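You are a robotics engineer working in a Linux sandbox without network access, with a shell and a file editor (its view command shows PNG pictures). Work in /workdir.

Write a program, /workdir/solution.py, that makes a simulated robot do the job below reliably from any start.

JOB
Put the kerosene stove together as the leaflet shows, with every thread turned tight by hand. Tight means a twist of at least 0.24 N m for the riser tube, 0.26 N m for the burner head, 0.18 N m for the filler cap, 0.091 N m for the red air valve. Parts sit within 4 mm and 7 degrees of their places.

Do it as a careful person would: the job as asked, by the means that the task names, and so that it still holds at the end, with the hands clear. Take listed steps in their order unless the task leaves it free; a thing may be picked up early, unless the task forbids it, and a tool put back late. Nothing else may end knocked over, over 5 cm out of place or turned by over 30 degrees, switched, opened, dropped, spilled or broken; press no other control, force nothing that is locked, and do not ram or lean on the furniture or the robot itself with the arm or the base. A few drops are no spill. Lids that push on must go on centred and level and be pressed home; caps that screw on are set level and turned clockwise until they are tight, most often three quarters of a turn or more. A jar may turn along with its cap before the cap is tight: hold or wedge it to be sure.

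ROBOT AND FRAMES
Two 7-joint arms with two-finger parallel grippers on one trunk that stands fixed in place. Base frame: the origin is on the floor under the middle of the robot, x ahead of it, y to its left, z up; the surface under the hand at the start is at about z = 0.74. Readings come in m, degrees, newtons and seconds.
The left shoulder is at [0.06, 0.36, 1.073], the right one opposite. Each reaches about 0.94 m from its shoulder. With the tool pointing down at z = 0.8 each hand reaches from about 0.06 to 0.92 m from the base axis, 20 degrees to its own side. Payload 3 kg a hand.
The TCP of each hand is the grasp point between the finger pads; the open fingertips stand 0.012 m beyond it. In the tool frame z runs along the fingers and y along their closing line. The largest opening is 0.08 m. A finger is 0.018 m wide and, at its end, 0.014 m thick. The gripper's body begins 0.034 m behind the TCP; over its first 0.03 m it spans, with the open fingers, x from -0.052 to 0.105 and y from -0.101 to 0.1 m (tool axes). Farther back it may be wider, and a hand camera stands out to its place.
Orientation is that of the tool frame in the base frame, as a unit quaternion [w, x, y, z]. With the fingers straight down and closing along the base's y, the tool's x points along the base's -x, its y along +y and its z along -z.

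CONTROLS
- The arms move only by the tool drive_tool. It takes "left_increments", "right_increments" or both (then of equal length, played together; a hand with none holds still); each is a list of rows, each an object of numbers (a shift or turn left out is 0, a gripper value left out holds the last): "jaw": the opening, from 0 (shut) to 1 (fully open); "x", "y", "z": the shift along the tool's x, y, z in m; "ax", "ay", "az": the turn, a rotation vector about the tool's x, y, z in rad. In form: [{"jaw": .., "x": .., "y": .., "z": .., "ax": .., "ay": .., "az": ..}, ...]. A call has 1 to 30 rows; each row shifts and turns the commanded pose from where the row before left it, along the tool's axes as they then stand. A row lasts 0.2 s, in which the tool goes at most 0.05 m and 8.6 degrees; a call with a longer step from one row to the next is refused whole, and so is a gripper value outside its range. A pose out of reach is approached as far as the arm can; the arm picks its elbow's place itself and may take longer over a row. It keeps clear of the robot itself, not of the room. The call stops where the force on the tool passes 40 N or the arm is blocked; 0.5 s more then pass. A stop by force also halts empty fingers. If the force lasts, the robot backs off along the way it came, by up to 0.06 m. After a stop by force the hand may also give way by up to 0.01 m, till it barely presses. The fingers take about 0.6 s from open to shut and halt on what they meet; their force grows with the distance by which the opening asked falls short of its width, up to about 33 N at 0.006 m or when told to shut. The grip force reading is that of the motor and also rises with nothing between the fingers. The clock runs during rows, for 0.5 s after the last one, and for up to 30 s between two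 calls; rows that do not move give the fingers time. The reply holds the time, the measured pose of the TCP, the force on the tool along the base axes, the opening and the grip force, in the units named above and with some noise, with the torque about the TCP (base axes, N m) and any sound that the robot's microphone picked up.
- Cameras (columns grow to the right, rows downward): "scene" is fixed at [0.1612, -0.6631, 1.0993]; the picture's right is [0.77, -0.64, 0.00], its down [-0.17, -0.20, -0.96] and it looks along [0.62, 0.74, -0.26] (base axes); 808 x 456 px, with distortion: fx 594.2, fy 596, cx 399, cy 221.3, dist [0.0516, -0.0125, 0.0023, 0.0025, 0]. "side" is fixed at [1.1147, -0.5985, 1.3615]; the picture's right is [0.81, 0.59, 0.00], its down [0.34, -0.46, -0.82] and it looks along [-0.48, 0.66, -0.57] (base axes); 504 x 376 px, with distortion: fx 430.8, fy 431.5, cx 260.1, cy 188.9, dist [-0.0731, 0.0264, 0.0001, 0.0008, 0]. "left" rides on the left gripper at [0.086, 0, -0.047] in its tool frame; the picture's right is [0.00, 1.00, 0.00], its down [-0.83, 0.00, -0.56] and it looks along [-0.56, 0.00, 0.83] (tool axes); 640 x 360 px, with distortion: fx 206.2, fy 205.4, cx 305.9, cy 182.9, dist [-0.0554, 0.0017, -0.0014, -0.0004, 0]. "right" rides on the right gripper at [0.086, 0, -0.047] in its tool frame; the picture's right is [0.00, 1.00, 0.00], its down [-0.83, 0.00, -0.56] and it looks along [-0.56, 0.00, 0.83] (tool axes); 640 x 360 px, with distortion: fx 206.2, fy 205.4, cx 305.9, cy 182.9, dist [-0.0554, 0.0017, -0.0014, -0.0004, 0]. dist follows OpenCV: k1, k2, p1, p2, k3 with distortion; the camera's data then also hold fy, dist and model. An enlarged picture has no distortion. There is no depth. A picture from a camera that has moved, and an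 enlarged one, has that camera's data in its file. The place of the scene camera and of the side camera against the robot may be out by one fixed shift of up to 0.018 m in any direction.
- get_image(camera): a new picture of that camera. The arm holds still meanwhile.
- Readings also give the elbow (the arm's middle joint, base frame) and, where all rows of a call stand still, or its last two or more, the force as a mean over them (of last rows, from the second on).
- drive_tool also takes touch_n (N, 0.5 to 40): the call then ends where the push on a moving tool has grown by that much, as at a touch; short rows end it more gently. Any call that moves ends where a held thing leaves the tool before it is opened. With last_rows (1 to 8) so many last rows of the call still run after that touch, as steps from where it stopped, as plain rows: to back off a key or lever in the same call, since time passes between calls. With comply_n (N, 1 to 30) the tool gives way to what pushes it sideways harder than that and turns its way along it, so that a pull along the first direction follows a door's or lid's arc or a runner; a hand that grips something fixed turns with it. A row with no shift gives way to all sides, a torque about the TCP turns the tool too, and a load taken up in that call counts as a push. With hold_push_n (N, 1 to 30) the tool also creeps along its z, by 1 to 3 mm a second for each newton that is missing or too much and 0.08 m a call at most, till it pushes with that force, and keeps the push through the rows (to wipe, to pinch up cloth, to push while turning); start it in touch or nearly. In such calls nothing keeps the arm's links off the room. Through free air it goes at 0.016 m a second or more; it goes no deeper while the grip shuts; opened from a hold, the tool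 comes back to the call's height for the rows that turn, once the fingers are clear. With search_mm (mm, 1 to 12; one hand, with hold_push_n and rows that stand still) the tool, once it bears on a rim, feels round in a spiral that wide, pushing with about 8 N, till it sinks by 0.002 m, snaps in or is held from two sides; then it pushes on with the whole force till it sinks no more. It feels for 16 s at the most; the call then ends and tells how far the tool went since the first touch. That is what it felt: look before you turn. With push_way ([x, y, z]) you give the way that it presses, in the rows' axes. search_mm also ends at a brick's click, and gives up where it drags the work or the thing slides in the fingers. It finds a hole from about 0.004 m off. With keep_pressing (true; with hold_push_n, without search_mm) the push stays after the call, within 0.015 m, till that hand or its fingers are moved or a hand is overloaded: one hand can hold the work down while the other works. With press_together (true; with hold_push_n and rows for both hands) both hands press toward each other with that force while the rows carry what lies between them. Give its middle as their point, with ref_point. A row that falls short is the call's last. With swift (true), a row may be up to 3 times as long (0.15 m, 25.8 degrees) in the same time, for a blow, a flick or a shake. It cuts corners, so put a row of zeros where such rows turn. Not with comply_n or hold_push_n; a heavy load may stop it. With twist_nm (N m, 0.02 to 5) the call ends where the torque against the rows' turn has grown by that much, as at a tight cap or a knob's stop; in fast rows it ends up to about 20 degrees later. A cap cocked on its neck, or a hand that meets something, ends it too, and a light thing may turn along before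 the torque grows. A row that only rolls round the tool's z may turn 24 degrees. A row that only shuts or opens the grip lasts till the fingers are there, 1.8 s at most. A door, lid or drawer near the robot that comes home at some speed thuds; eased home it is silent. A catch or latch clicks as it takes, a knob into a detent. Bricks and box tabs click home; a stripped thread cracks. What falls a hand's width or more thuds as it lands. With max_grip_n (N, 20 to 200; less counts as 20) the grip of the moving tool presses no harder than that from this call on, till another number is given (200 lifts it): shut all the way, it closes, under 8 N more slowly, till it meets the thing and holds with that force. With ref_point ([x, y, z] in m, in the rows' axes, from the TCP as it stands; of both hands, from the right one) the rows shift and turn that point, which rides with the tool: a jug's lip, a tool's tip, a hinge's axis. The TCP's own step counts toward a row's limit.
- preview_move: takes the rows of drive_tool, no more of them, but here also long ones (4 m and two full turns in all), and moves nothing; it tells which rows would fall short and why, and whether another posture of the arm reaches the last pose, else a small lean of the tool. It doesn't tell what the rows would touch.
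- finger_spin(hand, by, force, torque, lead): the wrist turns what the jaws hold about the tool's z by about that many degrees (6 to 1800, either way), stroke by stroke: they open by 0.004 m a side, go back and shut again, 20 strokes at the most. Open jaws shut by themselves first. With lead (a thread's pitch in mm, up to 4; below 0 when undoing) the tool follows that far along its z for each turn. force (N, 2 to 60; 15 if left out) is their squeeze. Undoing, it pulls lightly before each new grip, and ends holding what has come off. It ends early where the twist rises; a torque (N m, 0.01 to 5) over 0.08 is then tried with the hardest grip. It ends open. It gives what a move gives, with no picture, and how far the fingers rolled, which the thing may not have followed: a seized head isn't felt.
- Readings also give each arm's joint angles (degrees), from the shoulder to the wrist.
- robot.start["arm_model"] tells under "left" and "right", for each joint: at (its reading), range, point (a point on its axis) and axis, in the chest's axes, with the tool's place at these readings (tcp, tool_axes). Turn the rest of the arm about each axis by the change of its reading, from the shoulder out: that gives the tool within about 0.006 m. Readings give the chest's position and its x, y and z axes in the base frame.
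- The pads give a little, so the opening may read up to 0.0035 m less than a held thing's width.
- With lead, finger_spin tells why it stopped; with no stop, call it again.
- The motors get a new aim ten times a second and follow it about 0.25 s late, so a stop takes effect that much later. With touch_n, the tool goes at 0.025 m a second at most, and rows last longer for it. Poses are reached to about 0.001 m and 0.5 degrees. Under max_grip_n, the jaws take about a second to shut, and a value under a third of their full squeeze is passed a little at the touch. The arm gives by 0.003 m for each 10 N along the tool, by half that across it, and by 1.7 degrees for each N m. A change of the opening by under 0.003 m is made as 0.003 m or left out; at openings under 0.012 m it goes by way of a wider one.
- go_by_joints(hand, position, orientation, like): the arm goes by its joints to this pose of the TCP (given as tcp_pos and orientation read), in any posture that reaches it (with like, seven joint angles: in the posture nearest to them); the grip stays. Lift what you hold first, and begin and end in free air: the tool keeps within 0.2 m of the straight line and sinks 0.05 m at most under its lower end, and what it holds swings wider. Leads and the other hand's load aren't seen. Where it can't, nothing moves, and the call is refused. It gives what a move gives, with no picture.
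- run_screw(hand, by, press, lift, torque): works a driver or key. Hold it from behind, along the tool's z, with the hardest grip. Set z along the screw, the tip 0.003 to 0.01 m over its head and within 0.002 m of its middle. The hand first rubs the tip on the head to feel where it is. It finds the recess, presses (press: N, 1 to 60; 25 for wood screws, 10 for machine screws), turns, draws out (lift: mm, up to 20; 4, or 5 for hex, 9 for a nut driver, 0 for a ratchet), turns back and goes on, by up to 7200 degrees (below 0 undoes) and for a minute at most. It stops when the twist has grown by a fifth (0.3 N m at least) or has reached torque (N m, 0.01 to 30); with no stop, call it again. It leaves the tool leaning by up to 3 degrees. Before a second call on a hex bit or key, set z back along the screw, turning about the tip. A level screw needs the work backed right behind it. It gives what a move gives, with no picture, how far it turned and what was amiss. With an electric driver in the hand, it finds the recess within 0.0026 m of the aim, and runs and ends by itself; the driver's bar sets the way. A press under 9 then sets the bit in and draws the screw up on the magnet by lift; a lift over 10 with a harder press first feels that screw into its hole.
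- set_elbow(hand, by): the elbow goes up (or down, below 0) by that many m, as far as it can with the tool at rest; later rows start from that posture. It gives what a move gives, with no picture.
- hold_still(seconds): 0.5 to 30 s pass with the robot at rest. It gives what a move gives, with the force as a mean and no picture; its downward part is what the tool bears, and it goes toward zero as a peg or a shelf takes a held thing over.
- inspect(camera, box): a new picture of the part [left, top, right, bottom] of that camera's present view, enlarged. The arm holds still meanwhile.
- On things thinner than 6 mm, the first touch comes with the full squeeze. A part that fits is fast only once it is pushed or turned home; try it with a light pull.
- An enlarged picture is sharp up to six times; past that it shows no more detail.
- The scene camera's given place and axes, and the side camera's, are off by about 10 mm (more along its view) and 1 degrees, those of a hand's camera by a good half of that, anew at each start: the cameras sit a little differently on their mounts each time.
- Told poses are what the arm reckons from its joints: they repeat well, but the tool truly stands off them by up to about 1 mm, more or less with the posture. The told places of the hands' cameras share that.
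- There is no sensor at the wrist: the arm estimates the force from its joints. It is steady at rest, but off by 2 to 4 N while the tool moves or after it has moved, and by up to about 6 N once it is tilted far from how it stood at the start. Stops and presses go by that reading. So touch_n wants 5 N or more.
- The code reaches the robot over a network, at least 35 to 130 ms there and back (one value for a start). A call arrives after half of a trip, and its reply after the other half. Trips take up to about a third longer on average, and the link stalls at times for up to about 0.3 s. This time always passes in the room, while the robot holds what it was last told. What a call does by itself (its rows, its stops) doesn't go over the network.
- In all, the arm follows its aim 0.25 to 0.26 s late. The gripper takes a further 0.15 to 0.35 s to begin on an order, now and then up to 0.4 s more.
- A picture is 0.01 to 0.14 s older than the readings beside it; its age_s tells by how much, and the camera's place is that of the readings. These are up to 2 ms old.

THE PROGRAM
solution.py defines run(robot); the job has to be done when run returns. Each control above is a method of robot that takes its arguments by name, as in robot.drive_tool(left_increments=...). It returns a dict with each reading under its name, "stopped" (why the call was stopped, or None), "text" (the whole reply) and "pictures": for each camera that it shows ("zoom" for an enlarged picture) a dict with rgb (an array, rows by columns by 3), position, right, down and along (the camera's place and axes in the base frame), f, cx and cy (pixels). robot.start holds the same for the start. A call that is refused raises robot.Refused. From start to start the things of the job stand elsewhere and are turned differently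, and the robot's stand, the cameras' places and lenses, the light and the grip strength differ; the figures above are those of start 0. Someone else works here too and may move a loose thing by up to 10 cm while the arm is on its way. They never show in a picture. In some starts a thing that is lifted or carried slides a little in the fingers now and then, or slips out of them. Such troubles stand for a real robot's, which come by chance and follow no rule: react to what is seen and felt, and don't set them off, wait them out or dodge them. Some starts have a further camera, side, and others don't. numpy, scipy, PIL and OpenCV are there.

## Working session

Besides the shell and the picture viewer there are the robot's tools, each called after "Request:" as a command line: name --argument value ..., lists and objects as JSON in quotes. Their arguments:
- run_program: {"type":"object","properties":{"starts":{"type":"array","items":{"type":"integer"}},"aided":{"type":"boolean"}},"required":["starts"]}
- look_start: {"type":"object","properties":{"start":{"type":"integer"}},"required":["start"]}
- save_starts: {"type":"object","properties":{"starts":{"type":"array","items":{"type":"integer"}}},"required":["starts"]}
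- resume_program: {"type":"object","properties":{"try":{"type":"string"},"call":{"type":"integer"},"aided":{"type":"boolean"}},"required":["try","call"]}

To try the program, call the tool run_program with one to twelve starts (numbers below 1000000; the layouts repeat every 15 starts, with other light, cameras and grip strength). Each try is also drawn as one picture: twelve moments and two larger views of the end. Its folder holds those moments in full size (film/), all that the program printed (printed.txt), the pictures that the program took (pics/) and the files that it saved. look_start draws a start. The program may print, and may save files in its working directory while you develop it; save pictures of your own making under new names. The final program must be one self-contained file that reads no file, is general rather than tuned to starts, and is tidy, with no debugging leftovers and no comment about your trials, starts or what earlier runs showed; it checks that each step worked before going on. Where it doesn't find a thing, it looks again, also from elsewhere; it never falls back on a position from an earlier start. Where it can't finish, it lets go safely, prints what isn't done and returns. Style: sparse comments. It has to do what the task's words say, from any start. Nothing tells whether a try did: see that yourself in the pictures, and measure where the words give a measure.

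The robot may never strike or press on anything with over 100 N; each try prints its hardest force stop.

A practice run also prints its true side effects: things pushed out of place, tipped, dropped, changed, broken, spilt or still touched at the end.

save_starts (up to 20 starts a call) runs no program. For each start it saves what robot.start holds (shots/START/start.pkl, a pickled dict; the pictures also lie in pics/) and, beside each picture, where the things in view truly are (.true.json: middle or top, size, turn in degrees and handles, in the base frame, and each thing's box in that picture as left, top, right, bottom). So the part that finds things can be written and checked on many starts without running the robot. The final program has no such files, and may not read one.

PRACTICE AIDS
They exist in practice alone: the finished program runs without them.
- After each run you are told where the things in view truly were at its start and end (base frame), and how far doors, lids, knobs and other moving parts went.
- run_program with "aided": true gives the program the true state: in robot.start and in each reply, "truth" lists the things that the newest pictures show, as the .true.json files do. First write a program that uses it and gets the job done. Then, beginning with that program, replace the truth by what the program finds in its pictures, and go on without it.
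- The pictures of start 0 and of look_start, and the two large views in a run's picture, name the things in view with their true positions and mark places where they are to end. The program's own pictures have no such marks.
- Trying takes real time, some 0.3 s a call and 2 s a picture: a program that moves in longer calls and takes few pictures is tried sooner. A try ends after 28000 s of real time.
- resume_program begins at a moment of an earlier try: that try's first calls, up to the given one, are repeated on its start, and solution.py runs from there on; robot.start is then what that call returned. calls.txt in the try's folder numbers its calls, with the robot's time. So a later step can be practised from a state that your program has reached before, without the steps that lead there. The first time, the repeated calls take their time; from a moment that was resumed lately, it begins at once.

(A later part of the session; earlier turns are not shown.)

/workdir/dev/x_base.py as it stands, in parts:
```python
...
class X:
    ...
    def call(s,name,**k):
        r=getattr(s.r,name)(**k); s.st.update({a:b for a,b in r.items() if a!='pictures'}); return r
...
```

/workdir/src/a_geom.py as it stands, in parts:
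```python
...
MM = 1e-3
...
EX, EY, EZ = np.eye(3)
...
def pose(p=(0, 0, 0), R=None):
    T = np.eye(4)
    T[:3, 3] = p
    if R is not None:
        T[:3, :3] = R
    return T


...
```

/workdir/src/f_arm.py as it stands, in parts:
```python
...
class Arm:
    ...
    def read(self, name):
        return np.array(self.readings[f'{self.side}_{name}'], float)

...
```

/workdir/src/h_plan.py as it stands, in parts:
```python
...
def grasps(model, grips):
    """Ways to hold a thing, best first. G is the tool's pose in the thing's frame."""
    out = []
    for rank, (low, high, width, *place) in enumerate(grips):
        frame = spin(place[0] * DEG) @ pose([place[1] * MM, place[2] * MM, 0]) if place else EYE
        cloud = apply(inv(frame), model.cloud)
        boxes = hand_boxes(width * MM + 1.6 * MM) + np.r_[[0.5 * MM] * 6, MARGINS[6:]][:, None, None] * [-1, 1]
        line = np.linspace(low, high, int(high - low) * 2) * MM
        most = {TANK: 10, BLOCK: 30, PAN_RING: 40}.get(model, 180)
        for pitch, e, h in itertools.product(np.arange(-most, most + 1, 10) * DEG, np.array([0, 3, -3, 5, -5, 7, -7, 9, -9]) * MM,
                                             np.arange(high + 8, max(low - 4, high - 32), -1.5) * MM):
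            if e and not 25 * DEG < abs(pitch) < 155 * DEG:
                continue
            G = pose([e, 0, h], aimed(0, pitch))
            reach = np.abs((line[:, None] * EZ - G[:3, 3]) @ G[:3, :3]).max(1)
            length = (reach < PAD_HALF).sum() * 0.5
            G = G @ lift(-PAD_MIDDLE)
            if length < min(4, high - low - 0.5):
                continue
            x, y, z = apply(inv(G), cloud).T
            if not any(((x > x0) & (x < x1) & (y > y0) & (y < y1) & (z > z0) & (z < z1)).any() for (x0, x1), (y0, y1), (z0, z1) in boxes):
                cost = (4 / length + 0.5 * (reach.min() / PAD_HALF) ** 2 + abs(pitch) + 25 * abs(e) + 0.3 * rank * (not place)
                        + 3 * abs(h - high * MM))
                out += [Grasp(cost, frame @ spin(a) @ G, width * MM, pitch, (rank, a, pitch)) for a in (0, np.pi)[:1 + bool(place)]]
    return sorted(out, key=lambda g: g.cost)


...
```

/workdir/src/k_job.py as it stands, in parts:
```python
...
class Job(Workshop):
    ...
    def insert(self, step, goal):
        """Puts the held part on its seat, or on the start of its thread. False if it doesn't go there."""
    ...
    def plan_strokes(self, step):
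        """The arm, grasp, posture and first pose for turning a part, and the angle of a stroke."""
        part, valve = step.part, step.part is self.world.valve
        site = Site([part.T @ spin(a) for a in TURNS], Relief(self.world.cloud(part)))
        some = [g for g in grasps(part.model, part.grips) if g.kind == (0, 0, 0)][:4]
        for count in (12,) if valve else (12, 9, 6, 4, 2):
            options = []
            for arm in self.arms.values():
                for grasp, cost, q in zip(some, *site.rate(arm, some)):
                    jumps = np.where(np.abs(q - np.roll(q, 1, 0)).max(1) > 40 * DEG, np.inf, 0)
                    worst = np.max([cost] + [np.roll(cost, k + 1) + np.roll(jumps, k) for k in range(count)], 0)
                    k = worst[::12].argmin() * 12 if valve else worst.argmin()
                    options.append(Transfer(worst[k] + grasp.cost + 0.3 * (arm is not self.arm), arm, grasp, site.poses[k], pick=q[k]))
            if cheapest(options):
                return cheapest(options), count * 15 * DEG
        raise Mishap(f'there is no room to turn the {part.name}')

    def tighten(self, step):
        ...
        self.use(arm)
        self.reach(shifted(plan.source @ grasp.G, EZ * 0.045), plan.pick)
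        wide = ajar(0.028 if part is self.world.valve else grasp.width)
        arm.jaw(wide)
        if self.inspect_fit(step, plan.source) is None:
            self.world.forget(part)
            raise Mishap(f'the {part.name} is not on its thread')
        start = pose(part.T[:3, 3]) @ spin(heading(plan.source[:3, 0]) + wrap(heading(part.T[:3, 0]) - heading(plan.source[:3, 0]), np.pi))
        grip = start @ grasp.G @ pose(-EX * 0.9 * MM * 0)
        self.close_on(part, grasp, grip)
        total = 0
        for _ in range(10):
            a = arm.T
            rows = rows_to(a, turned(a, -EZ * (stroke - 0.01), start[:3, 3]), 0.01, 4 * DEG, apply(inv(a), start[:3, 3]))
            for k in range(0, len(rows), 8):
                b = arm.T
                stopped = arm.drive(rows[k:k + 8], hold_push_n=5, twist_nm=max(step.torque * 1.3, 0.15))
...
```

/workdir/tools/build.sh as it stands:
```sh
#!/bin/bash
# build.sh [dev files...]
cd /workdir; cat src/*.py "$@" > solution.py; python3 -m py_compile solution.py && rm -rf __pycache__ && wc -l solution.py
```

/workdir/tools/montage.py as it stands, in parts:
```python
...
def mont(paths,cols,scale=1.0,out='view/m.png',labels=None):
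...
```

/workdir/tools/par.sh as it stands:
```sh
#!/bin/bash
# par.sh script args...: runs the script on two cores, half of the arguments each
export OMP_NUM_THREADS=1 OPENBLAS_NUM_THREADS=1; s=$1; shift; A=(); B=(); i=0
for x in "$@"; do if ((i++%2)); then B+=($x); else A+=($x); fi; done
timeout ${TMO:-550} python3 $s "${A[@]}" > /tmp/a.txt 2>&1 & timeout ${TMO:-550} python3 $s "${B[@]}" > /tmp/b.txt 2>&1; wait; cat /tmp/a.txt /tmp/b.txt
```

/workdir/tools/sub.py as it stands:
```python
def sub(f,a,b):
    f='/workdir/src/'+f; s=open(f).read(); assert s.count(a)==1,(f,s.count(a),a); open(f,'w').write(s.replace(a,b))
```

```bash
cd /workdir; cat > /tmp/e.py <<'E'
exec(open('tools/sub.py').read())
sub('h_plan.py',"np.array([0, 3, -3, 5, -5, 7, -7, 9, -9]) * MM,\n                                             np.arange(high + 8, max(low - 4, high - 32), -1.5) * MM):","np.array([0, 3, -3, 5, -5, 7, -7, 8.6, -8.6]) * MM,\n                                             np.arange(high + 8, max(low - 4, high - 32), -1.5) * MM):")
sub('h_plan.py',"if length < min(4, high - low - 0.5):","if length < min(4, 0.7 * (high - low)):")
E
cat tools/sub.py; python3 /tmp/e.py; TMO=280 tools/par.sh dev/t_job.py 2 4
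```

```text
def sub(f,a,b):
    f='/workdir/src/'+f; s=open(f).read(); assert s.count(a)==1,(f,s.count(a),a); open(f,'w').write(s.replace(a,b))
2 FAILED 18 relay air valve l6.4 to [0.78 0.29] tilt 90; (air valve 2.9/60); MISHAP there is no room to turn the air valve; MISHAP there is no room to turn the air valve
4 FAILED 18 relay air valve l6.1 to [0.69 0.34] tilt 90; (air valve 2.8/60); MISHAP there is no room to turn the air valve; MISHAP there is no room to turn the air valve
```

```bash
cd /workdir; cat > /tmp/e.py <<'E'
exec(open('tools/sub.py').read())
sub('k_job.py',"if g.kind == (0, 0, 0)][:4]","if g.kind == (0, 0, 0)][:10]")
sub('k_job.py'," @ pose(-EX * 0.9 * MM * 0)","")
E
python3 /tmp/e.py; TMO=540 tools/par.sh dev/t_job.py $(seq 0 14)
```

```text
0 OK 26 (air valve 3.1/60); make way plunger [block]; shift block [822, -273] [807, -378] 0 []; relay riser tube r5.6 to [ 0.67 -0.53] tilt 90; (riser tube 1.9/50); shift block [807, -378] [822, -273] 0 []
2 OK 16 relay air valve l6.4 to [0.78 0.29] tilt 90; (air valve 2.9/60); relay riser tube l3.7 to [0.63 0.26] tilt 10
4 OK 18 relay air valve l6.1 to [0.69 0.34] tilt 90; (air valve 2.8/60); relay riser tube r3.3 to [ 0.69 -0.26] tilt 10; make way burner head [block]; shift block [827, -203] [827, -233] 0 []; (burner head 4.0/-50); shift block [827, -233] [827, -203] 0 []
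6 OK 15 shift tank [617, 32] [662, 2] 0 []; (air valve 2.9/60); (riser tube 1.8/60)
8 OK 17 shift tank [800, 68] [710, 83] -35 []; relay inner flame cap l3.0 to [0.66 0.32] tilt 0; (air valve 3.0/60); relay riser tube l3.9 to [0.65 0.59] tilt 90; (riser tube stroke 135); (burner head 2.2/40)
10 OK 20 (air valve 3.2/60); relay plunger r1.5 to [ 0.64 -0.1 ] tilt 0; relay riser tube l3.8 to [ 0.65 -0.11] tilt 90; (riser tube stroke 135); make way inner flame cap [block]; shift block [820, -195] [760, -300] 0 []; (inner flame cap 1.5/-30); (leg 3 1.5/-40); shift block [760, -300] [820, -195] 0 []
12 OK 29 make way inner flame cap [plunger]; relay plunger r1.0 to [0.72 0.09] tilt 0; relay inner flame cap r2.6 to [ 0.62 -0.51] tilt 0; relay air valve l6.6 to [0.62 0.02] tilt 90; (air valve 3.0/60); (riser tube 1.9/-60); (riser tube stroke 135); make way burner head [block]; shift block [819, -393] [819, -288] 0 []; (burner head 2.3/-40); shift block [819, -288] [819, -393] 0 []
14 OK 11 (air valve 3.1/60); relay riser tube r3.4 to [ 0.72 -0.35] tilt 90; (burner head 1.6/40)
1 OK 37 make way spirit cup [tank]; shift tank [674, -19] [659, 71] 0 [strainer]; relay strainer l1.2 to [0.63 0.21] tilt 0; make way air valve [tank]; shift tank [659, 71] [659, 26] 0 []; (air valve 3.0/60); (riser tube 2.0/50); make way spirit cup [block, burner head]; relay burner head r2.5 to [ 0.69 -0.44] tilt 0; shift block [810, -314] [840, -329] -35 []; (spirit cup 2.6/-50); shift block [840, -329] [810, -314] 35 []
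3 OK 23 shift tank [814, 177] [784, 177] -35 []; relay air valve r6.6 to [ 0.68 -0.15] tilt 90; (air valve 2.9/60); (plunger 2.1/-30); relay riser tube r3.2 to [ 0.62 -0.2 ] tilt 90; (riser tube 1.9/50); make way burner head [block]; shift block [820, -195] [700, -315] 15 []; (burner head 1.8/-40); (inner flame cap 1.8/-40); shift block [700, -315] [820, -195] -15 []
5 OK 15 relay outer flame cap r2.1 to [0.69 0.2 ] tilt 0; (filler cap 1.9/-30); (air valve 3.1/60); (riser tube 2.2/-60)
7 FAILED 10 make way riser tube [tank]; shift tank [750, 183] [780, 153] 35 []; (air valve 3.1/60); MISHAP there is no free way for the arm; MISHAP there is no free way for the arm; MISHAP there is no free way for the arm; MISHAP there is no free way for the arm
9 OK 18 make way burner head [tank]; shift tank [657, 133] [657, 103] 0 []; relay burner head l3.1 to [ 0.64 -0.1 ] tilt 0; (air valve 3.3/60); (plunger 1.6/-50); relay riser tube l3.0 to [0.76 0.3 ] tilt 10
11 OK 12 (air valve 2.9/60); (riser tube 2.0/40); (riser tube stroke 135); make way inner flame cap [block]; shift block [830, -359] [800, -389] 35 []; make way outer flame cap [block]; shift block [800, -389] [770, -419] 15 []; shift block [770, -419] [830, -359] -50 []
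13 OK 12 shift tank [729, 22] [729, 7] -15 []; (air valve 3.1/60); (plunger 1.6/30); (riser tube 2.0/-60); (inner flame cap 1.7/-30); make way outer flame cap [block]; shift block [820, -295] [790, -445] 0 []; shift block [790, -445] [820, -295] 0 []
```

```bash
cd /workdir; cat > dev/probe.py <<'E'


def _probe(self, step, centre):
    pass
Job.probe = _probe
_p = Job.persist
Job.persist = lambda s, *a, tries=0: _p(s, *a, tries=2)
E
tools/build.sh dev/rec.py dev/probe.py
```

```text
1968 solution.py
```

Request:
run_program --starts '[2,14]' --aided true

```text
start 2: the program ran to its end; ended at 413 s after 255 calls; force stops 1, the hardest at 49 N; side effects: none; picture: runs/014_start2/film.png
truly, at the start (base frame, m): stove tank middle [0.701, 0.05, 0.798], turned -90.0 degrees; fuel strainer middle [0.77, 0.179, 0.751], turned -147.0 degrees; pump plunger middle [0.656, -0.107, 0.772], turned 53.0 degrees; copper spirit cup middle [0.73, -0.183, 0.746], turned -166.0 degrees; inner flame cap middle [0.764, -0.252, 0.747], turned 66.0 degrees; outer flame cap middle [0.762, -0.081, 0.753], turned -53.0 degrees; wind guard middle [0.849, -0.368, 0.757], turned -40.0 degrees; stove leg middle [0.876, -0.079, 0.828], turned -99.0 degrees; stove leg middle [0.868, -0.123, 0.828], turned -99.0 degrees; stove leg middle [0.861, -0.168, 0.828], turned -99.0 degrees; pan ring middle [0.777, 0.477, 0.747], turned 71.0 degrees; filler cap middle [0.632, 0.214, 0.756], turned -179.0 degrees; red air valve middle [0.84, 0.202, 0.746], turned -77.0 degrees; riser tube middle [0.581, 0.203, 0.753], turned -111.0 degrees; burner head middle [0.652, -0.229, 0.77], turned 1.0 degrees
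truly, at the end (base frame, m): stove tank middle [0.7, 0.051, 0.798], turned -90.0 degrees; fuel strainer middle [0.683, 0.097, 0.837], turned 125.0 degrees; pump plunger middle [0.656, -0.107, 0.772], turned 53.0 degrees; copper spirit cup middle [0.73, -0.183, 0.746], turned -166.0 degrees; inner flame cap middle [0.764, -0.252, 0.747], turned 66.0 degrees; outer flame cap middle [0.762, -0.081, 0.753], turned -53.0 degrees; wind guard middle [0.849, -0.368, 0.757], turned -40.0 degrees; stove leg middle [0.876, -0.079, 0.828], turned -99.0 degrees; stove leg middle [0.868, -0.123, 0.828], turned -99.0 degrees; stove leg middle [0.861, -0.168, 0.828], turned -99.0 degrees; pan ring middle [0.777, 0.477, 0.747], turned 71.0 degrees; filler cap middle [0.682, 0.097, 0.845], turned 126.0 degrees; red air valve middle [0.782, 0.282, 0.746], turned 140.0 degrees; riser tube middle [0.581, 0.203, 0.753], turned -111.0 degrees; burner head middle [0.652, -0.229, 0.77], turned 1.0 degrees
Mishap: the grip on the air valve failed.
Mishap: the air valve is not where it should be.
Not done: air valve, plunger, riser tube, spirit cup, burner head, inner flame cap, outer flame cap, wind guard, leg 1, leg 2, leg 3, pan ring.

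start 14: the program ran to its end; ended at 257 s after 184 calls; force stops 0; side effects: none; picture: runs/014_start14/film.png
truly, at the start (base frame, m): stove tank middle [0.745, 0.126, 0.798], turned 167.0 degrees; fuel strainer middle [0.568, 0.196, 0.751], turned 146.0 degrees; pump plunger middle [0.822, -0.014, 0.772], turned -56.0 degrees; copper spirit cup middle [0.76, -0.025, 0.746], turned 10.0 degrees; inner flame cap middle [0.638, -0.192, 0.747], turned -145.0 degrees; outer flame cap middle [0.609, -0.032, 0.753], turned 50.0 degrees; wind guard middle [0.664, -0.283, 0.757], turned -98.0 degrees; stove leg middle [0.82, -0.095, 0.828], turned -90.0 degrees; stove leg middle [0.82, -0.14, 0.828], turned -90.0 degrees; stove leg middle [0.82, -0.185, 0.828], turned -90.0 degrees; pan ring middle [0.799, 0.359, 0.747], turned -92.0 degrees; filler cap middle [0.728, 0.521, 0.756], turned -38.0 degrees; red air valve middle [0.622, 0.319, 0.746], turned -82.0 degrees; riser tube middle [0.716, -0.213, 0.753], turned -150.0 degrees; burner head middle [0.879, -0.329, 0.764], turned 123.0 degrees; parts block middle [0.82, -0.195, 0.753], turned -90.0 degrees
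truly, at the end (base frame, m): stove tank middle [0.746, 0.126, 0.798], turned 167.0 degrees; fuel strainer middle [0.795, 0.132, 0.837], turned 58.0 degrees; pump plunger middle [0.822, -0.014, 0.772], turned -56.0 degrees; copper spirit cup middle [0.76, -0.025, 0.746], turned 10.0 degrees; inner flame cap middle [0.638, -0.192, 0.747], turned -145.0 degrees; outer flame cap middle [0.609, -0.032, 0.753], turned 50.0 degrees; wind guard middle [0.664, -0.283, 0.757], turned -98.0 degrees; stove leg middle [0.82, -0.095, 0.828], turned -90.0 degrees; stove leg middle [0.82, -0.14, 0.828], turned -90.0 degrees; stove leg middle [0.82, -0.185, 0.828], turned -90.0 degrees; pan ring middle [0.799, 0.359, 0.747], turned -92.0 degrees; filler cap middle [0.795, 0.133, 0.849], turned -80.0 degrees; red air valve middle [0.621, 0.449, 0.75], turned 96.0 degrees; riser tube middle [0.716, -0.213, 0.753], turned -150.0 degrees; burner head middle [0.879, -0.329, 0.764], turned 123.0 degrees
Mishap: the grip on the air valve failed.
Mishap: something on the table has moved.
Not done: air valve, plunger, riser tube, spirit cup, burner head, inner flame cap, outer flame cap, wind guard, leg 1, leg 2, leg 3, pan ring.
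```

```bash
cd /workdir; grep -v -E 'blob|leaflet' runs/014_start2/log.txt | cut -c1-230; echo; grep -v -E 'blob|leaflet' runs/014_start14/log.txt | cut -c1-230
```

```text
#51 71s/90 take strainer left 0.75 pitch -10 [0.56 0. 23.65] lean 10 10 goal [684.58 94.43 824.78] 0 
#62 100s/111 measure strainer 0.78 0.63 [-1.22 0.52 0.19] [770.63 179. 740.24] [v1]
#64 104s/114 at grasp [0.48 0.39 -0.03] [1.3 0.7 1.8] 
#69 110s/119 gripped 19.5 21.0 42.9 [1.3 -0.3 1.8] 
#75 118s/129 in hand strainer 0.59 0.59 [1.25 -0.05 -0.59] [0.09 0.93 0.01] [v2]
#77 118s/131 tank 0.48 [-1.51 2.3 2.35] [0.02 0.25 -0.32] [710.49 50.11 740.36] [v3]
#81 125s/137 above [-0. -0.11 0.16] [2.3 -0.3 0.5] 
#83 129s/141 inserted 3.1 [0.38 -0.27 3.07] [1.3 1.1 1.7] stopped in row 10 (left hand): the force on the tool changed 
#88 135s/145 fitted strainer 0.85 0.43 [0.67 0.6 -0.18] 0.5 in tank [-46.27 -26.5 86.52] [v4]
#88 135s/145 take filler cap left 0.41 pitch 0 [0. 0. 17.2] lean 0 0 goal [683.73 96.84 833.26] 0 
#94 141s/151 measure filler cap 0.56 0.93 [-0.61 1.06 1.36] [633.64 213.65 739.85] [v5]
#96 145s/154 at grasp [-0.32 0.19 0.01] [2.3 -1.4 1.3] 
#97 147s/155 gripped 33.0 32.7 43.2 [1.4 -1.2 1.4] 
#103 154s/169 in hand filler cap 0.53 0.53 [0.62 0.06 -0.8 ] [-0.21 0.15 0. ] [v6]
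#105 154s/173 tank 0.53 [0.65 -0.49 -0.52] [-0.19 -0.1 0.3 ] [711.14 49.62 739.84] [v7]
#110 163s/181 above [0.17 -0.15 -0.21] [1.9 1.3 1.6] 
#112 167s/187 inserted 1.5 [-0.41 0.07 1.49] [0.7 0.6 3.1] stopped in row 11 (left hand): the force on the tool changed 
#117 173s/192 fitted filler cap 0.38 0.93 [-0.08 -0.21 4.13] 0.4 in tank [-47.02 -27.31 93.83] [v8]
#117 173s/192 tighten filler cap left 0.29 180 [0. 0. 17.2] 
#122 179s/198 fitted filler cap 0.48 0.94 [0.1 -0.7 4.59] 0.3 in tank [-46.84 -27.8 94.29] [v9]
#124 182s/201 at grasp [-0.71 0.38 0.11] [1.1 0.8 2.2] 
#129 189s/208 gripped 31.9 32.7 43.2 [2.1 3.2 2.8] 
#130 192s/212 turn 32 0.0 [-1. 2.6 4.7] [-0.03 0.09 0.08] 31.9 None 
#131 194s/217 turn 64 0.0 [1.3 1.4 3.7] [0.05 0.2 0.14] 31.9 None 
#132 196s/221 turn 96 -0.1 [1.6 2.8 6.9] [0.01 0.18 0.02] 31.9 None 
#133 198s/227 turn 128 -0.2 [0.6 4.1 5.7] [-0.06 0.18 0.02] 31.9 None 
#134 201s/232 turn 160 -0.3 [4.8 1.4 4.7] [-0.19 0.37 0.11] 31.9 None 
#135 202s/235 turn 180 -0.6 [3.9 0.6 5.3] [0.03 0.27 0.1 ] 31.9 None 
#144 216s/252 turn 211 0.5 [1.3 -1.8 3.3] [0.2 0.08 -0.02] 31.5 None 
#145 219s/258 turn 243 0.4 [-1. 2.2 6.4] [0.1 0.09 -0.04] 31.5 None 
#146 221s/263 turn 275 0.2 [4. 1.4 4.4] [-0.02 0.23 -0.03] 31.5 None 
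#147 223s/269 turn 307 0.1 [2.4 -0.6 5.8] [0.05 0.04 0.04] 31.5 None 
#148 225s/275 turn 339 0.2 [7.4 -0.7 6.2] [0.03 0.36 0.04] 31.5 None 
#149 227s/280 turn 359 0.1 [6.8 -3.6 3.5] [-0.05 0.18 0.07] 31.5 None 
#158 241s/297 turn 391 -0.4 [-2.2 0.4 5.4] [0.02 0.12 0. ] 31.5 None 
#159 243s/303 turn 423 -0.5 [-0.5 -0.7 4. ] [0.14 0.29 -0.02] 31.5 None 
#160 246s/307 turn 455 -0.6 [0.9 0.4 6.4] [0.01 0.32 0. ] 31.5 None 
#161 248s/311 turn 487 -0.8 [1.7 2. 6.2] [-0.18 0.29 0.07] 31.5 None 
#162 250s/316 turn 519 -0.9 [0.2 0. 2.8] [0.07 0.12 -0.03] 31.5 None 
#163 252s/320 turn 539 -1.1 [-2.3 1.7 5.8] [0.01 0.17 0.05] 31.5 None 
#171 265s/338 turn 571 -0.1 [2.5 -0.1 3.6] [0.03 0.39 -0.07] 31.4 None 
#172 267s/344 turn 603 -0.3 [0.4 1.8 4.8] [-0.11 0.21 -0.01] 31.4 None 
#173 269s/349 turn 634 -0.4 [2.2 0.8 5.7] [-0.14 0.29 -0.05] 31.4 None 
#174 272s/357 turn 667 -0.6 [2.1 0. 5.3] [-0.05 0.15 0.07] 31.4 None 
#175 274s/362 turn 698 -0.7 [-0.1 -0.1 6.2] [-0.04 0.03 0.01] 31.4 None 
#176 276s/366 turn 718 -0.8 [0.2 0.6 3.3] [-0.12 0.12 -0.07] 31.4 None 
#181 285s/377 turn 750 -0.5 [-1.6 1.4 4.9] [-0.01 0.12 -0.08] 31.5 None 
#182 287s/383 turn 782 -0.6 [0.9 0.8 5.2] [-0.03 0.32 -0.07] 31.5 None 
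#183 290s/389 turn 814 -0.7 [-1.2 -1.1 6.2] [-0.02 0.09 0.08] 31.5 None 
#184 292s/394 turn 846 -0.8 [1.9 -1. 5.6] [0.13 0.18 -0.01] 31.4 None 
#185 294s/398 turn 878 -0.9 [0.4 2.8 5.5] [-0.07 0.27 0.03] 31.4 None 
#186 296s/402 turn 898 -1.0 [-1.4 2.9 7.1] [-0.16 0.11 0.07] 31.4 None 
#191 305s/413 turn 931 0.8 [-2.8 -0.3 4.9] [0.17 -0.04 -0.1 ] 31.5 None 
#192 307s/419 turn 962 0.7 [-2.7 0.7 5.4] [0.07 -0.06 -0.02] 31.5 None 
#193 310s/425 turn 994 0.6 [-0.6 0.6 4.4] [0.02 0.07 -0.01] 31.5 None 
#194 313s/430 turn 1026 0.4 [-2.3 -0.7 6.7] [0.13 -0.11 0.05] 31.5 None 
#195 315s/436 turn 1058 0.3 [0.9 0.3 3.7] [-0.03 0.19 0.03] 31.5 None 
#196 317s/440 turn 1073 0.3 [1.5 0.9 1.6] [-0.03 0.19 -0.12] 31.5 stopped in row 5 (left hand): the torque grew by the amount asked; the 
#201 322s/446 fitted filler cap 0.45 0.93 [0.15 -0.8 -0.29] 0.2 in tank [-46.79 -27.9 89.41] [v10]
#201 322s/449 take air valve left 6.14 pitch -70 [0. 11.61 8.59] lean 20 20 goal [776.08 278.2 745.78] 90 
#208 335s/460 measure air valve 0.46 0.94 [-2.1 0.93 0.8 ] [848.91 202.79 746.11] [v11]
#210 339s/463 at grasp [-0.08 0.24 -0.5 ] [0.5 0.5 0.9] 
#211 341s/464 gripped 26.7 27.7 43.3 [1. 0.5 1.2] 
#217 350s/479 in hand air valve 0.45 0.45 [3.78 -0.04 -3.15] [0.03 2.2 0.03] [v12]
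#219 355s/484 set down 1.4 [-0.8 -1.7 6.3] 
#224 360s/490 measure air valve 0.28 0.84 [-1.13 -5.6 -0.16] [776.24 272.14 745.88] [v13]
#224 360s/493 take air valve left 6.17 pitch 90 [0. 10.2 13.5] lean 2 0 goal [780. 292.85 745.78] 90 
#232 375s/501 measure air valve 0.32 0.89 [-0.17 0.4 -0.24] [775.77 272.7 745.33] [v14]
#235 380s/504 at grasp [0.34 -0.4 0.35] [1.8 -0.8 1.9] 
#240 386s/507 gripped 17.4 27.7 43.1 [0.7 0.8 1.4] 
#243 390s/509 MISHAP the grip on the air valve failed 
#243 390s/513 take air valve left 6.17 pitch -90 [0. 10.2 13.5] lean 1 0 goal [776.08 278.2 745.78] 90 
#250 403s/520 measure air valve 0.17 0.8 [4.41 3.14 3.32] [779.41 276.34 748.83] [v15]
#250 403s/520 MISHAP the air valve is not where it should be 

#52 66s/83 take strainer left 0.63 pitch -10 [0.56 0. 23.65] lean 10 10 goal [796.03 131.34 824.26] 0 
#62 93s/102 measure strainer 0.76 0.38 [-1.14 0.17 2. ] [567.89 195.19 740.83] [v1]
#64 97s/105 at grasp [0.89 0.13 -0.37] [0.9 1.3 3.4] 
#68 101s/109 gripped 19.6 21.0 39.6 [0.4 1.4 2. ] 
#75 109s/121 in hand strainer 0.56 0.56 [1.68 0.08 -0.69] [-0.22 1.05 -0.04] [v2]
#77 109s/125 tank 0.48 [-1.28 1.41 2.58] [-0.05 -0.39 0.29] [742.86 117.25 740.12] [v3]
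#82 117s/131 above [0.05 0.01 0.16] [-1. -1. 2.3] 
#84 121s/136 inserted 2.7 [-0.29 -0.24 2.66] [-0.5 0. 2.4] stopped in row 11 (left hand): the force on the tool changed 
#89 126s/140 fitted strainer 0.79 0.27 [-0.21 0.75 0.3 ] 0.6 in tank [-47.15 -26.35 87. ] [v4]
#89 126s/140 take filler cap left 0.32 pitch 0 [0. 0. 17.2] lean 0 0 goal [794.04 133.07 833.18] 0 
#95 134s/146 measure filler cap 0.38 0.9 [-1.23 -1.19 0.86] [727.76 521.27 739.99] [v5]
#97 138s/148 at grasp [0.3 -0.41 -0.38] [0.1 1.1 3. ] 
#99 140s/151 gripped 32.8 32.7 40.3 [-0.2 0.6 2. ] 
#106 152s/166 in hand filler cap 0.51 0.51 [1.09 -0.06 -1.03] [-0.11 0.04 0. ] [v6]
#108 152s/170 tank 0.52 [-0.52 -0.42 -0.45] [-0.12 0.31 0.17] [742.34 116.83 739.66] [v7]
#109 155s/172 above [0.13 0.11 0.02] [-0.1 0.5 1.8] 
#111 160s/178 inserted 1.7 [0.14 -0.41 1.72] [-0.7 0.5 2.9] stopped in row 13 (left hand): the force on the tool changed 
#116 165s/182 fitted filler cap 0.4 0.92 [-0.39 0.1 4.68] 0.5 in tank [-47.33 -27. 94.38] [v8]
#116 165s/182 tighten filler cap left 0.29 180 [0. 0. 17.2] 
#122 174s/189 fitted filler cap 0.44 0.93 [-0.3 0.33 4.5 ] 0.1 in tank [-47.24 -26.77 94.2 ] [v9]
#125 178s/191 at grasp [0.01 0.03 0.07] [0. -0.1 3.5] 
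#126 179s/193 gripped 32.6 32.7 40.0 [0. -0.4 3.3] 
#127 181s/197 turn 32 -0.1 [-0.3 0.8 5.9] [0.05 0.09 0.22] 32.6 None 
#128 183s/201 turn 64 -0.2 [0.2 -0.5 5.3] [-0.02 0.02 0.32] 32.6 None 
#129 186s/206 turn 96 -0.4 [-0.7 0.1 5.3] [-0.03 0.01 0.24] 32.6 None 
#130 188s/211 turn 128 -0.5 [-0.9 -0.2 4.1] [0.08 0.13 -0.01] 32.6 None 
#131 190s/216 turn 148 -0.6 [0.1 -0.6 3.1] [0.03 0.04 0.08] 32.6 stopped in row 6 (left hand): the torque grew by the amount asked; the 
#136 195s/220 fitted filler cap 0.39 0.93 [-0.26 0.36 3.84] 0.4 in tank [-47.2 -26.74 93.54] [v10]
#136 195s/223 take air valve left 6.27 pitch 90 [0. 10.2 13.5] lean 0 0 goal [622.15 435. 745.78] 90 
#143 205s/233 measure air valve 0.51 0.92 [-1.56 0.34 1.06] [628.4 320.22 746.05] [v11]
#145 209s/236 at grasp [0.08 -0.29 -0.96] [-0.8 -0.2 2.6] 
#147 212s/238 gripped 26.6 27.7 39.9 [-0.2 0. 1.4] 
#152 220s/250 in hand air valve 0.42 0.42 [1.12 0.03 -1.41] [0.51 1.54 0.24] [v12]
#154 224s/254 set down 1.6 [-0.9 0.3 2.5] 
#159 229s/259 measure air valve 0.32 0.85 [1.58 2.28 0.19] [623.49 437.07 745.83] [v13]
#159 229s/259 take air valve left 2.85 pitch 60 [0. 11.37 10.6 ] lean 29 60 goal [793.97 132.61 860.26] 0 
#166 235s/265 measure air valve 0.36 0.94 [-0.15 0.24 0.7 ] [623.33 437.02 746.54] [v14]
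#168 238s/268 at grasp [-0.29 -0.02 -0.25] [1.1 1.2 3.3] 
#169 240s/269 gripped 6.5 27.7 39.6 [2.3 -1.6 9.7] 
#172 244s/273 MISHAP the grip on the air valve failed 
#172 244s/273 take air valve left 2.51 pitch 50 [0. 11.05 12.56] lean 39 50 goal [793.97 132.61 860.26] 0 
#177 248s/277 gone air valve [v15]
#179 248s/280 MISHAP something on the table has moved 
```

```bash
cd /workdir; cat tools/montage.py tools/show.py; python3 - <<'E'
import cv2,sys
sys.path.insert(0,'tools')
from montage import mont
ims=[cv2.imread(f'runs/014_start2/v/{i}.jpg') for i in (11,12,13,14)]+[cv2.imread(f'runs/014_start14/v/{i}.jpg') for i in (11,12,13,14,15)]
mont(ims,3,0.85,'view/m.png')
E
```

```text
import sys,cv2,numpy as np
def mont(paths,cols,scale=1.0,out='view/m.png',labels=None):
    ims=[cv2.imread(p) if isinstance(p,str) else p for p in paths]
    ims=[cv2.resize(i,None,fx=scale,fy=scale,interpolation=cv2.INTER_AREA if scale<1 else cv2.INTER_CUBIC) for i in ims]
    h=max(i.shape[0] for i in ims);w=max(i.shape[1] for i in ims)
    rows=(len(ims)+cols-1)//cols
    M=np.zeros((rows*h,cols*w,3),np.uint8)
    for k,i in enumerate(ims):
        r,c=divmod(k,cols);M[r*h:r*h+i.shape[0],c*w:c*w+i.shape[1]]=i
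        t=labels[k] if labels else (paths[k][-28:] if isinstance(paths[k],str) else str(k))
        cv2.putText(M,t,(c*w+3,r*h+14),0,0.45,(0,255,255),1)
    cv2.imwrite(out,M)
if __name__=='__main__':
    mont(sys.argv[4:],int(sys.argv[2]),float(sys.argv[3]),sys.argv[1])
import pickle,cv2,sys; sys.path.insert(0,'tools')
from montage import mont
S=pickle.load(open(sys.argv[1]+'/shots.pkl','rb'))
idx=[int(a) for a in sys.argv[4:]]
ims=[cv2.imdecode(S[i]['rgb'],1)[:,:,::-1][:,:].copy() for i in idx]
ims=[(255*(im/255.)**0.75).astype('uint8') for im in ims]
mont(ims,int(sys.argv[2]),float(sys.argv[3]),'view/m.png',[str(i) for i in idx])
```

View /workdir/view/m.png

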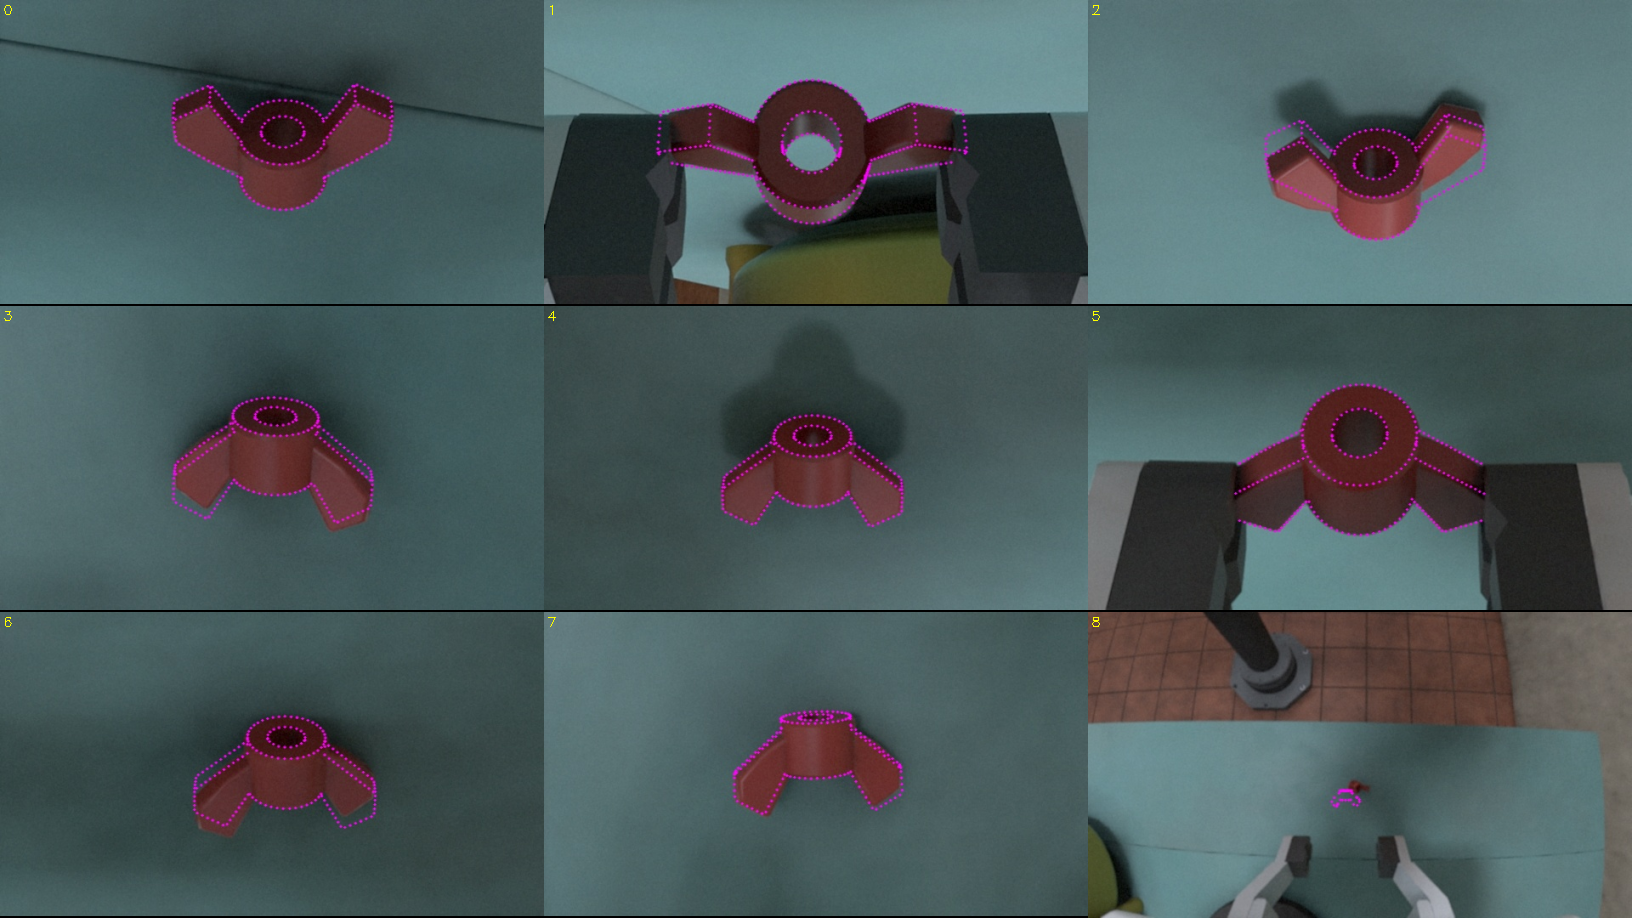

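```bash
cd /workdir; ls runs/014_start2; grep -n -i -E 'stop|sound' runs/014_start2/calls.txt | cut -c1-260 | head; sed -n '1,3p;194,198p' runs/014_start2/calls.txt | cut -c1-260; tail -3 runs/014_start2/calls.txt | cut -c1-200; cat runs/014_start2/printed.txt | head
```

```text
calls.txt
film
film.png
log.txt
pics
printed.txt
solution.py
v
1 1.2 s drive_tool
2 2.3 s drive_tool
3 2.4 s inspect
194 312.7 s drive_tool
195 314.9 s drive_tool
196 316.6 s drive_tool
197 317.9 s drive_tool
198 318.9 s drive_tool
253 408.5 s go_by_joints
254 410.9 s go_by_joints
255 412.5 s go_by_joints
Mishap: the grip on the air valve failed.
Mishap: the air valve is not where it should be.
Not done: air valve, plunger, riser tube, spirit cup, burner head, inner flame cap, outer flame cap, wind guard, leg 1, leg 2, leg 3, pan ring.
```

```bash
cd /workdir; cat dev/x_base.py > solution.py; cat >> solution.py <<'E'

def run(robot):
    x=X(robot); h='left'
    def say(tag,r):
        p,R=x.pose(h)
        print(tag,'yaw %.1f z %.1f'%(np.degrees(np.arctan2(R[1,0],R[0,0])),p[2]*1e3),x.st[h+'_ft_force'],x.st[h+'_wrist_torque'],x.st[h+'_opening'],x.st[h+'_joint angles'][6],r['stopped'] or '',[l for l in r['text'].split('\n') if 'sound' in l.lower()])
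    print(robot.start['text'])
    say('still',x.call('hold_still',seconds=1))
    for i in range(22):
        r=x.call('drive_tool',left_increments=[dict(az=np.radians(3))]+[dict(x=0.0)]*3); say(i,r)
    say('still',x.call('hold_still',seconds=1))
    say('still',x.call('hold_still',seconds=1))
    r=x.call('drive_tool',left_increments=[dict(jaw=0.5)]+[dict(x=0.0)]*3); say('open',r)
    say('still',x.call('hold_still',seconds=1))
    print(r['text'])
E
```

```text
(no output)
```

Request:
resume_program --try "014_start2" --call 195 --aided true

```text
start 2: the program ran to its end; ended at 355 s after 27 calls; force stops 0; side effects: none; picture: runs/015_start2/film.png
truly, at the start (base frame, m): stove tank middle [0.701, 0.05, 0.798], turned -90.0 degrees; fuel strainer middle [0.77, 0.179, 0.751], turned -147.0 degrees; pump plunger middle [0.656, -0.107, 0.772], turned 53.0 degrees; copper spirit cup middle [0.73, -0.183, 0.746], turned -166.0 degrees; inner flame cap middle [0.764, -0.252, 0.747], turned 66.0 degrees; outer flame cap middle [0.762, -0.081, 0.753], turned -53.0 degrees; wind guard middle [0.849, -0.368, 0.757], turned -40.0 degrees; stove leg middle [0.876, -0.079, 0.828], turned -99.0 degrees; stove leg middle [0.868, -0.123, 0.828], turned -99.0 degrees; stove leg middle [0.861, -0.168, 0.828], turned -99.0 degrees; pan ring middle [0.777, 0.477, 0.747], turned 71.0 degrees; filler cap middle [0.632, 0.214, 0.756], turned -179.0 degrees; red air valve middle [0.84, 0.202, 0.746], turned -77.0 degrees; riser tube middle [0.581, 0.203, 0.753], turned -111.0 degrees; burner head middle [0.652, -0.229, 0.77], turned 1.0 degrees
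truly, at the end (base frame, m): stove tank middle [0.7, 0.051, 0.798], turned -90.0 degrees; fuel strainer middle [0.683, 0.097, 0.837], turned 125.0 degrees; pump plunger middle [0.656, -0.107, 0.772], turned 53.0 degrees; copper spirit cup middle [0.73, -0.183, 0.746], turned -166.0 degrees; inner flame cap middle [0.764, -0.252, 0.747], turned 66.0 degrees; outer flame cap middle [0.762, -0.081, 0.753], turned -53.0 degrees; wind guard middle [0.849, -0.368, 0.757], turned -40.0 degrees; stove leg middle [0.876, -0.079, 0.828], turned -99.0 degrees; stove leg middle [0.868, -0.123, 0.828], turned -99.0 degrees; stove leg middle [0.861, -0.168, 0.828], turned -99.0 degrees; pan ring middle [0.777, 0.477, 0.747], turned 71.0 degrees; filler cap middle [0.682, 0.097, 0.845], turned 104.0 degrees; red air valve middle [0.84, 0.202, 0.746], turned -77.0 degrees; riser tube middle [0.581, 0.203, 0.753], turned -111.0 degrees; burner head middle [0.652, -0.229, 0.77], turned 1.0 degrees; parts block middle [0.86, -0.177, 0.753], turned -99.0 degrees
9.3 z 851.5 [1.6, 1.5, 3.5] [-0.14, 0.25, 0.2] 0.0315 -148.3  []
5 yaw -12.1 z 851.5 [2.0, 0.3, 3.3] [-0.05, 0.27, 0.18] 0.0315 -150.9  []
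6 yaw -15.2 z 851.5 [1.2, 0.1, 3.1] [-0.06, 0.2, 0.22] 0.0315 -153.7  []
7 yaw -18.3 z 851.5 [0.8, -0.1, 4.0] [-0.03, 0.07, 0.24] 0.0315 -156.5  []
8 yaw -21.2 z 851.4 [0.7, 0.0, 4.0] [-0.05, 0.0, 0.27] 0.0315 -159.2  []
9 yaw -24.0 z 851.4 [1.1, -0.4, 4.0] [-0.04, 0.03, 0.28] 0.0315 -161.7  []
10 yaw -27.2 z 851.4 [1.2, -0.8, 3.5] [0.03, 0.12, 0.29] 0.0316 -164.7  []
11 yaw -29.9 z 851.3 [1.5, -1.5, 3.1] [0.05, 0.14, 0.28] 0.0316 -167.2  []
12 yaw -33.1 z 851.3 [1.9, -2.0, 3.6] [0.13, 0.18, 0.24] 0.0318 -170.1  []
13 yaw -36.1 z 851.2 [2.2, -1.4, 3.5] [0.15, 0.12, 0.35] 0.0319 -172.8  []
14 yaw -38.9 z 851.2 [1.5, 0.6, 3.6] [-0.05, 0.13, 0.27] 0.0321 -175.4  []
15 yaw -42.1 z 851.1 [1.2, 0.1, 3.7] [-0.09, 0.14, 0.29] 0.0322 -178.3  []
16 yaw -45.0 z 851.0 [0.6, -1.1, 3.5] [0.04, 0.03, 0.29] 0.0323 -180.9  []
17 yaw -48.1 z 850.8 [0.9, 0.3, 2.5] [0.01, 0.05, 0.24] 0.0322 -183.7  []
18 yaw -51.4 z 850.6 [2.6, 1.2, 2.9] [-0.04, 0.23, 0.16] 0.0321 -186.8  []
19 yaw -54.3 z 850.5 [2.8, 0.3, 3.5] [0.01, 0.27, 0.16] 0.0319 -189.5  []
20 yaw -57.8 z 850.4 [2.4, 2.3, 0.2] [0.05, 0.31, -0.02] 0.0316 -192.8  []
21 yaw -59.9 z 850.5 [2.5, -1.4, 0.3] [0.12, 0.22, 0.32] 0.0315 -194.7  []
still yaw -60.1 z 850.5 [1.6, -1.1, 0.9] [0.08, 0.2, 0.17] 0.0315 -194.9  []
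still yaw -60.1 z 850.5 [1.8, -0.6, 1.4] [0.02, 0.35, 0.1] 0.0315 -194.9  []
open yaw -60.7 z 850.4 [2.2, -1.2, 0.2] [0.12, 0.27, 0.04] 0.0405 -195.4  []
still yaw -60.7 z 850.5 [2.1, -1.2, 0.3] [0.11, 0.26, 0.05] 0.0405 -195.4  []
clock: 353.5
left_tcp_pos: [0.6818, 0.0976, 0.8504]
left_orientation: [0.0, 0.863, -0.505, -0.001]
left_ft_force: [2.2, -1.2, 0.2]
left_mean force: [2.17, -1.24, 0.25]
left_wrist_torque: [0.12, 0.27, 0.04]
left_opening: 0.0405
left_grip_force: 0.1
left_joint angles: [-13.2, 48.1, 43.0, 95.5, -39.4, 52.9, -195.4]
left_elbow: [0.3409, 0.368, 1.2388]
right_tcp_pos: [0.3602, -0.5494, 1.0793]
right_orientation: [0.001, 0.0, 1.0, 0.0]
right_ft_force: [0.7, 0.4, -1.3]
right_mean force: [0.67, 0.5, -1.3]
right_wrist_torque: [0.06, 0.1, -0.02]
right_opening: 0.0799
right_grip_force: 0.1
right_joint angles: [-31.6, -35.3, -0.7, 151.0, -0.4, 64.2, -32.0]
right_elbow: [-0.039, -0.3009, 1.3789]
left joints allow a turn about the tool's z of: [20.0, -360.0]
chest position: [0.0001, 0.0002, 1.073]
chest axes: [[1.0, 0.0, 0.0], [0.0, 1.0, 0.0], [0.0, 0.0, 1.0]]
```

```bash
cd /workdir; grep -n -E '^(still|[0-5] )' runs/015_start2/printed.txt | head -8; head -3 runs/015_start2/printed.txt | cut -c1-200
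```

```text
21:still yaw 5.4 z 851.5 [1.1, 0.0, 3.3] [-0.02, 0.18, 0.02] 0.0315 -134.9  []
22:0 yaw 2.4 z 851.5 [1.0, 0.5, 3.6] [-0.1, 0.24, 0.06] 0.0315 -137.7  []
23:1 yaw -0.3 z 851.5 [0.9, 0.2, 3.3] [-0.01, 0.29, 0.11] 0.0315 -140.1  []
24:2 yaw -3.6 z 851.5 [0.2, 0.9, 2.4] [-0.05, 0.1, 0.17] 0.0315 -143.0  []
25:3 yaw -6.3 z 851.5 [0.7, 0.8, 2.5] [-0.04, 0.11, 0.2] 0.0315 -145.6  []
26:4 yaw -9.3 z 851.5 [1.6, 1.5, 3.5] [-0.14, 0.25, 0.2] 0.0315 -148.3  []
27:5 yaw -12.1 z 851.5 [2.0, 0.3, 3.3] [-0.05, 0.27, 0.18] 0.0315 -150.9  []
44:still yaw -60.1 z 850.5 [1.6, -1.1, 0.9] [0.08, 0.2, 0.17] 0.0315 -194.9  []
clock: 314.9
left_tcp_pos: [0.6821, 0.0972, 0.8515]
left_orientation: [-0.001, 0.999, 0.047, -0.003]
```

```bash
cd /workdir; cat dev/x_base.py > dev/x_say.py; cat >> dev/x_say.py <<'E'
def say(x,h,tag,r,name=None):
    p,R=x.pose(h); t=''
    if name:
        tr=x.call('get_image',camera=h)['truth']; tr=tr['things'] if isinstance(tr,dict) else tr
        t=[(a['name'][:6],a['yaw'],round(a['centre'][2]*1e3,1)) for a in tr if any(n in a['name'] for n in name)]
    print(tag,'yaw %.1f z %.1f'%(np.degrees(np.arctan2(R[1,0],R[0,0])),p[2]*1e3),x.st[h+'_ft_force'],x.st[h+'_wrist_torque'][2],round(x.st[h+'_opening']*1e3,1),(r['stopped'] or '')[:90],r['text'].split('clock')[0][:300].strip(),t)
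def turn(x,h,deg,n,wait=2,**k): return x.call('drive_tool',**{h+'_increments':[dict(az=np.radians(deg/n))]*n+[dict(x=0.0)]*wait},**k)
def jaw(x,h,w,**k): return x.call('drive_tool',**{h+'_increments':[dict(jaw=w/0.08)]},**k)
E
cp dev/x_say.py solution.py; cat >> solution.py <<'E'

def run(robot):
    x=X(robot); h='left'; N=('filler','tank')
    say(x,h,'still',x.call('hold_still',seconds=0.5),N)
    for i in range(4): say(x,h,'t',turn(x,h,6,2),N)
    say(x,h,'open',jaw(x,h,0.045),N)
    say(x,h,'back',turn(x,h,-120,6))
    say(x,h,'shut',jaw(x,h,0),N)
    for i in range(4): say(x,h,'fast',turn(x,h,24,3),N)
    say(x,h,'open',jaw(x,h,0.045),N)
    out=[]
    for d in [-24]*12+[24]*12:
        turn(x,h,d,6,wait=0); a=x.st[h+'_wrist_torque'][2]; x.call('hold_still',seconds=0.5); out.append((a,x.st[h+'_wrist_torque'][2]))
    print(out)
    r=x.call('finger_spin',hand=h,by=180,force=20,torque=0.35,lead=1.5); say(x,h,'spin',r,N)
E
```

```text
(no output)
```

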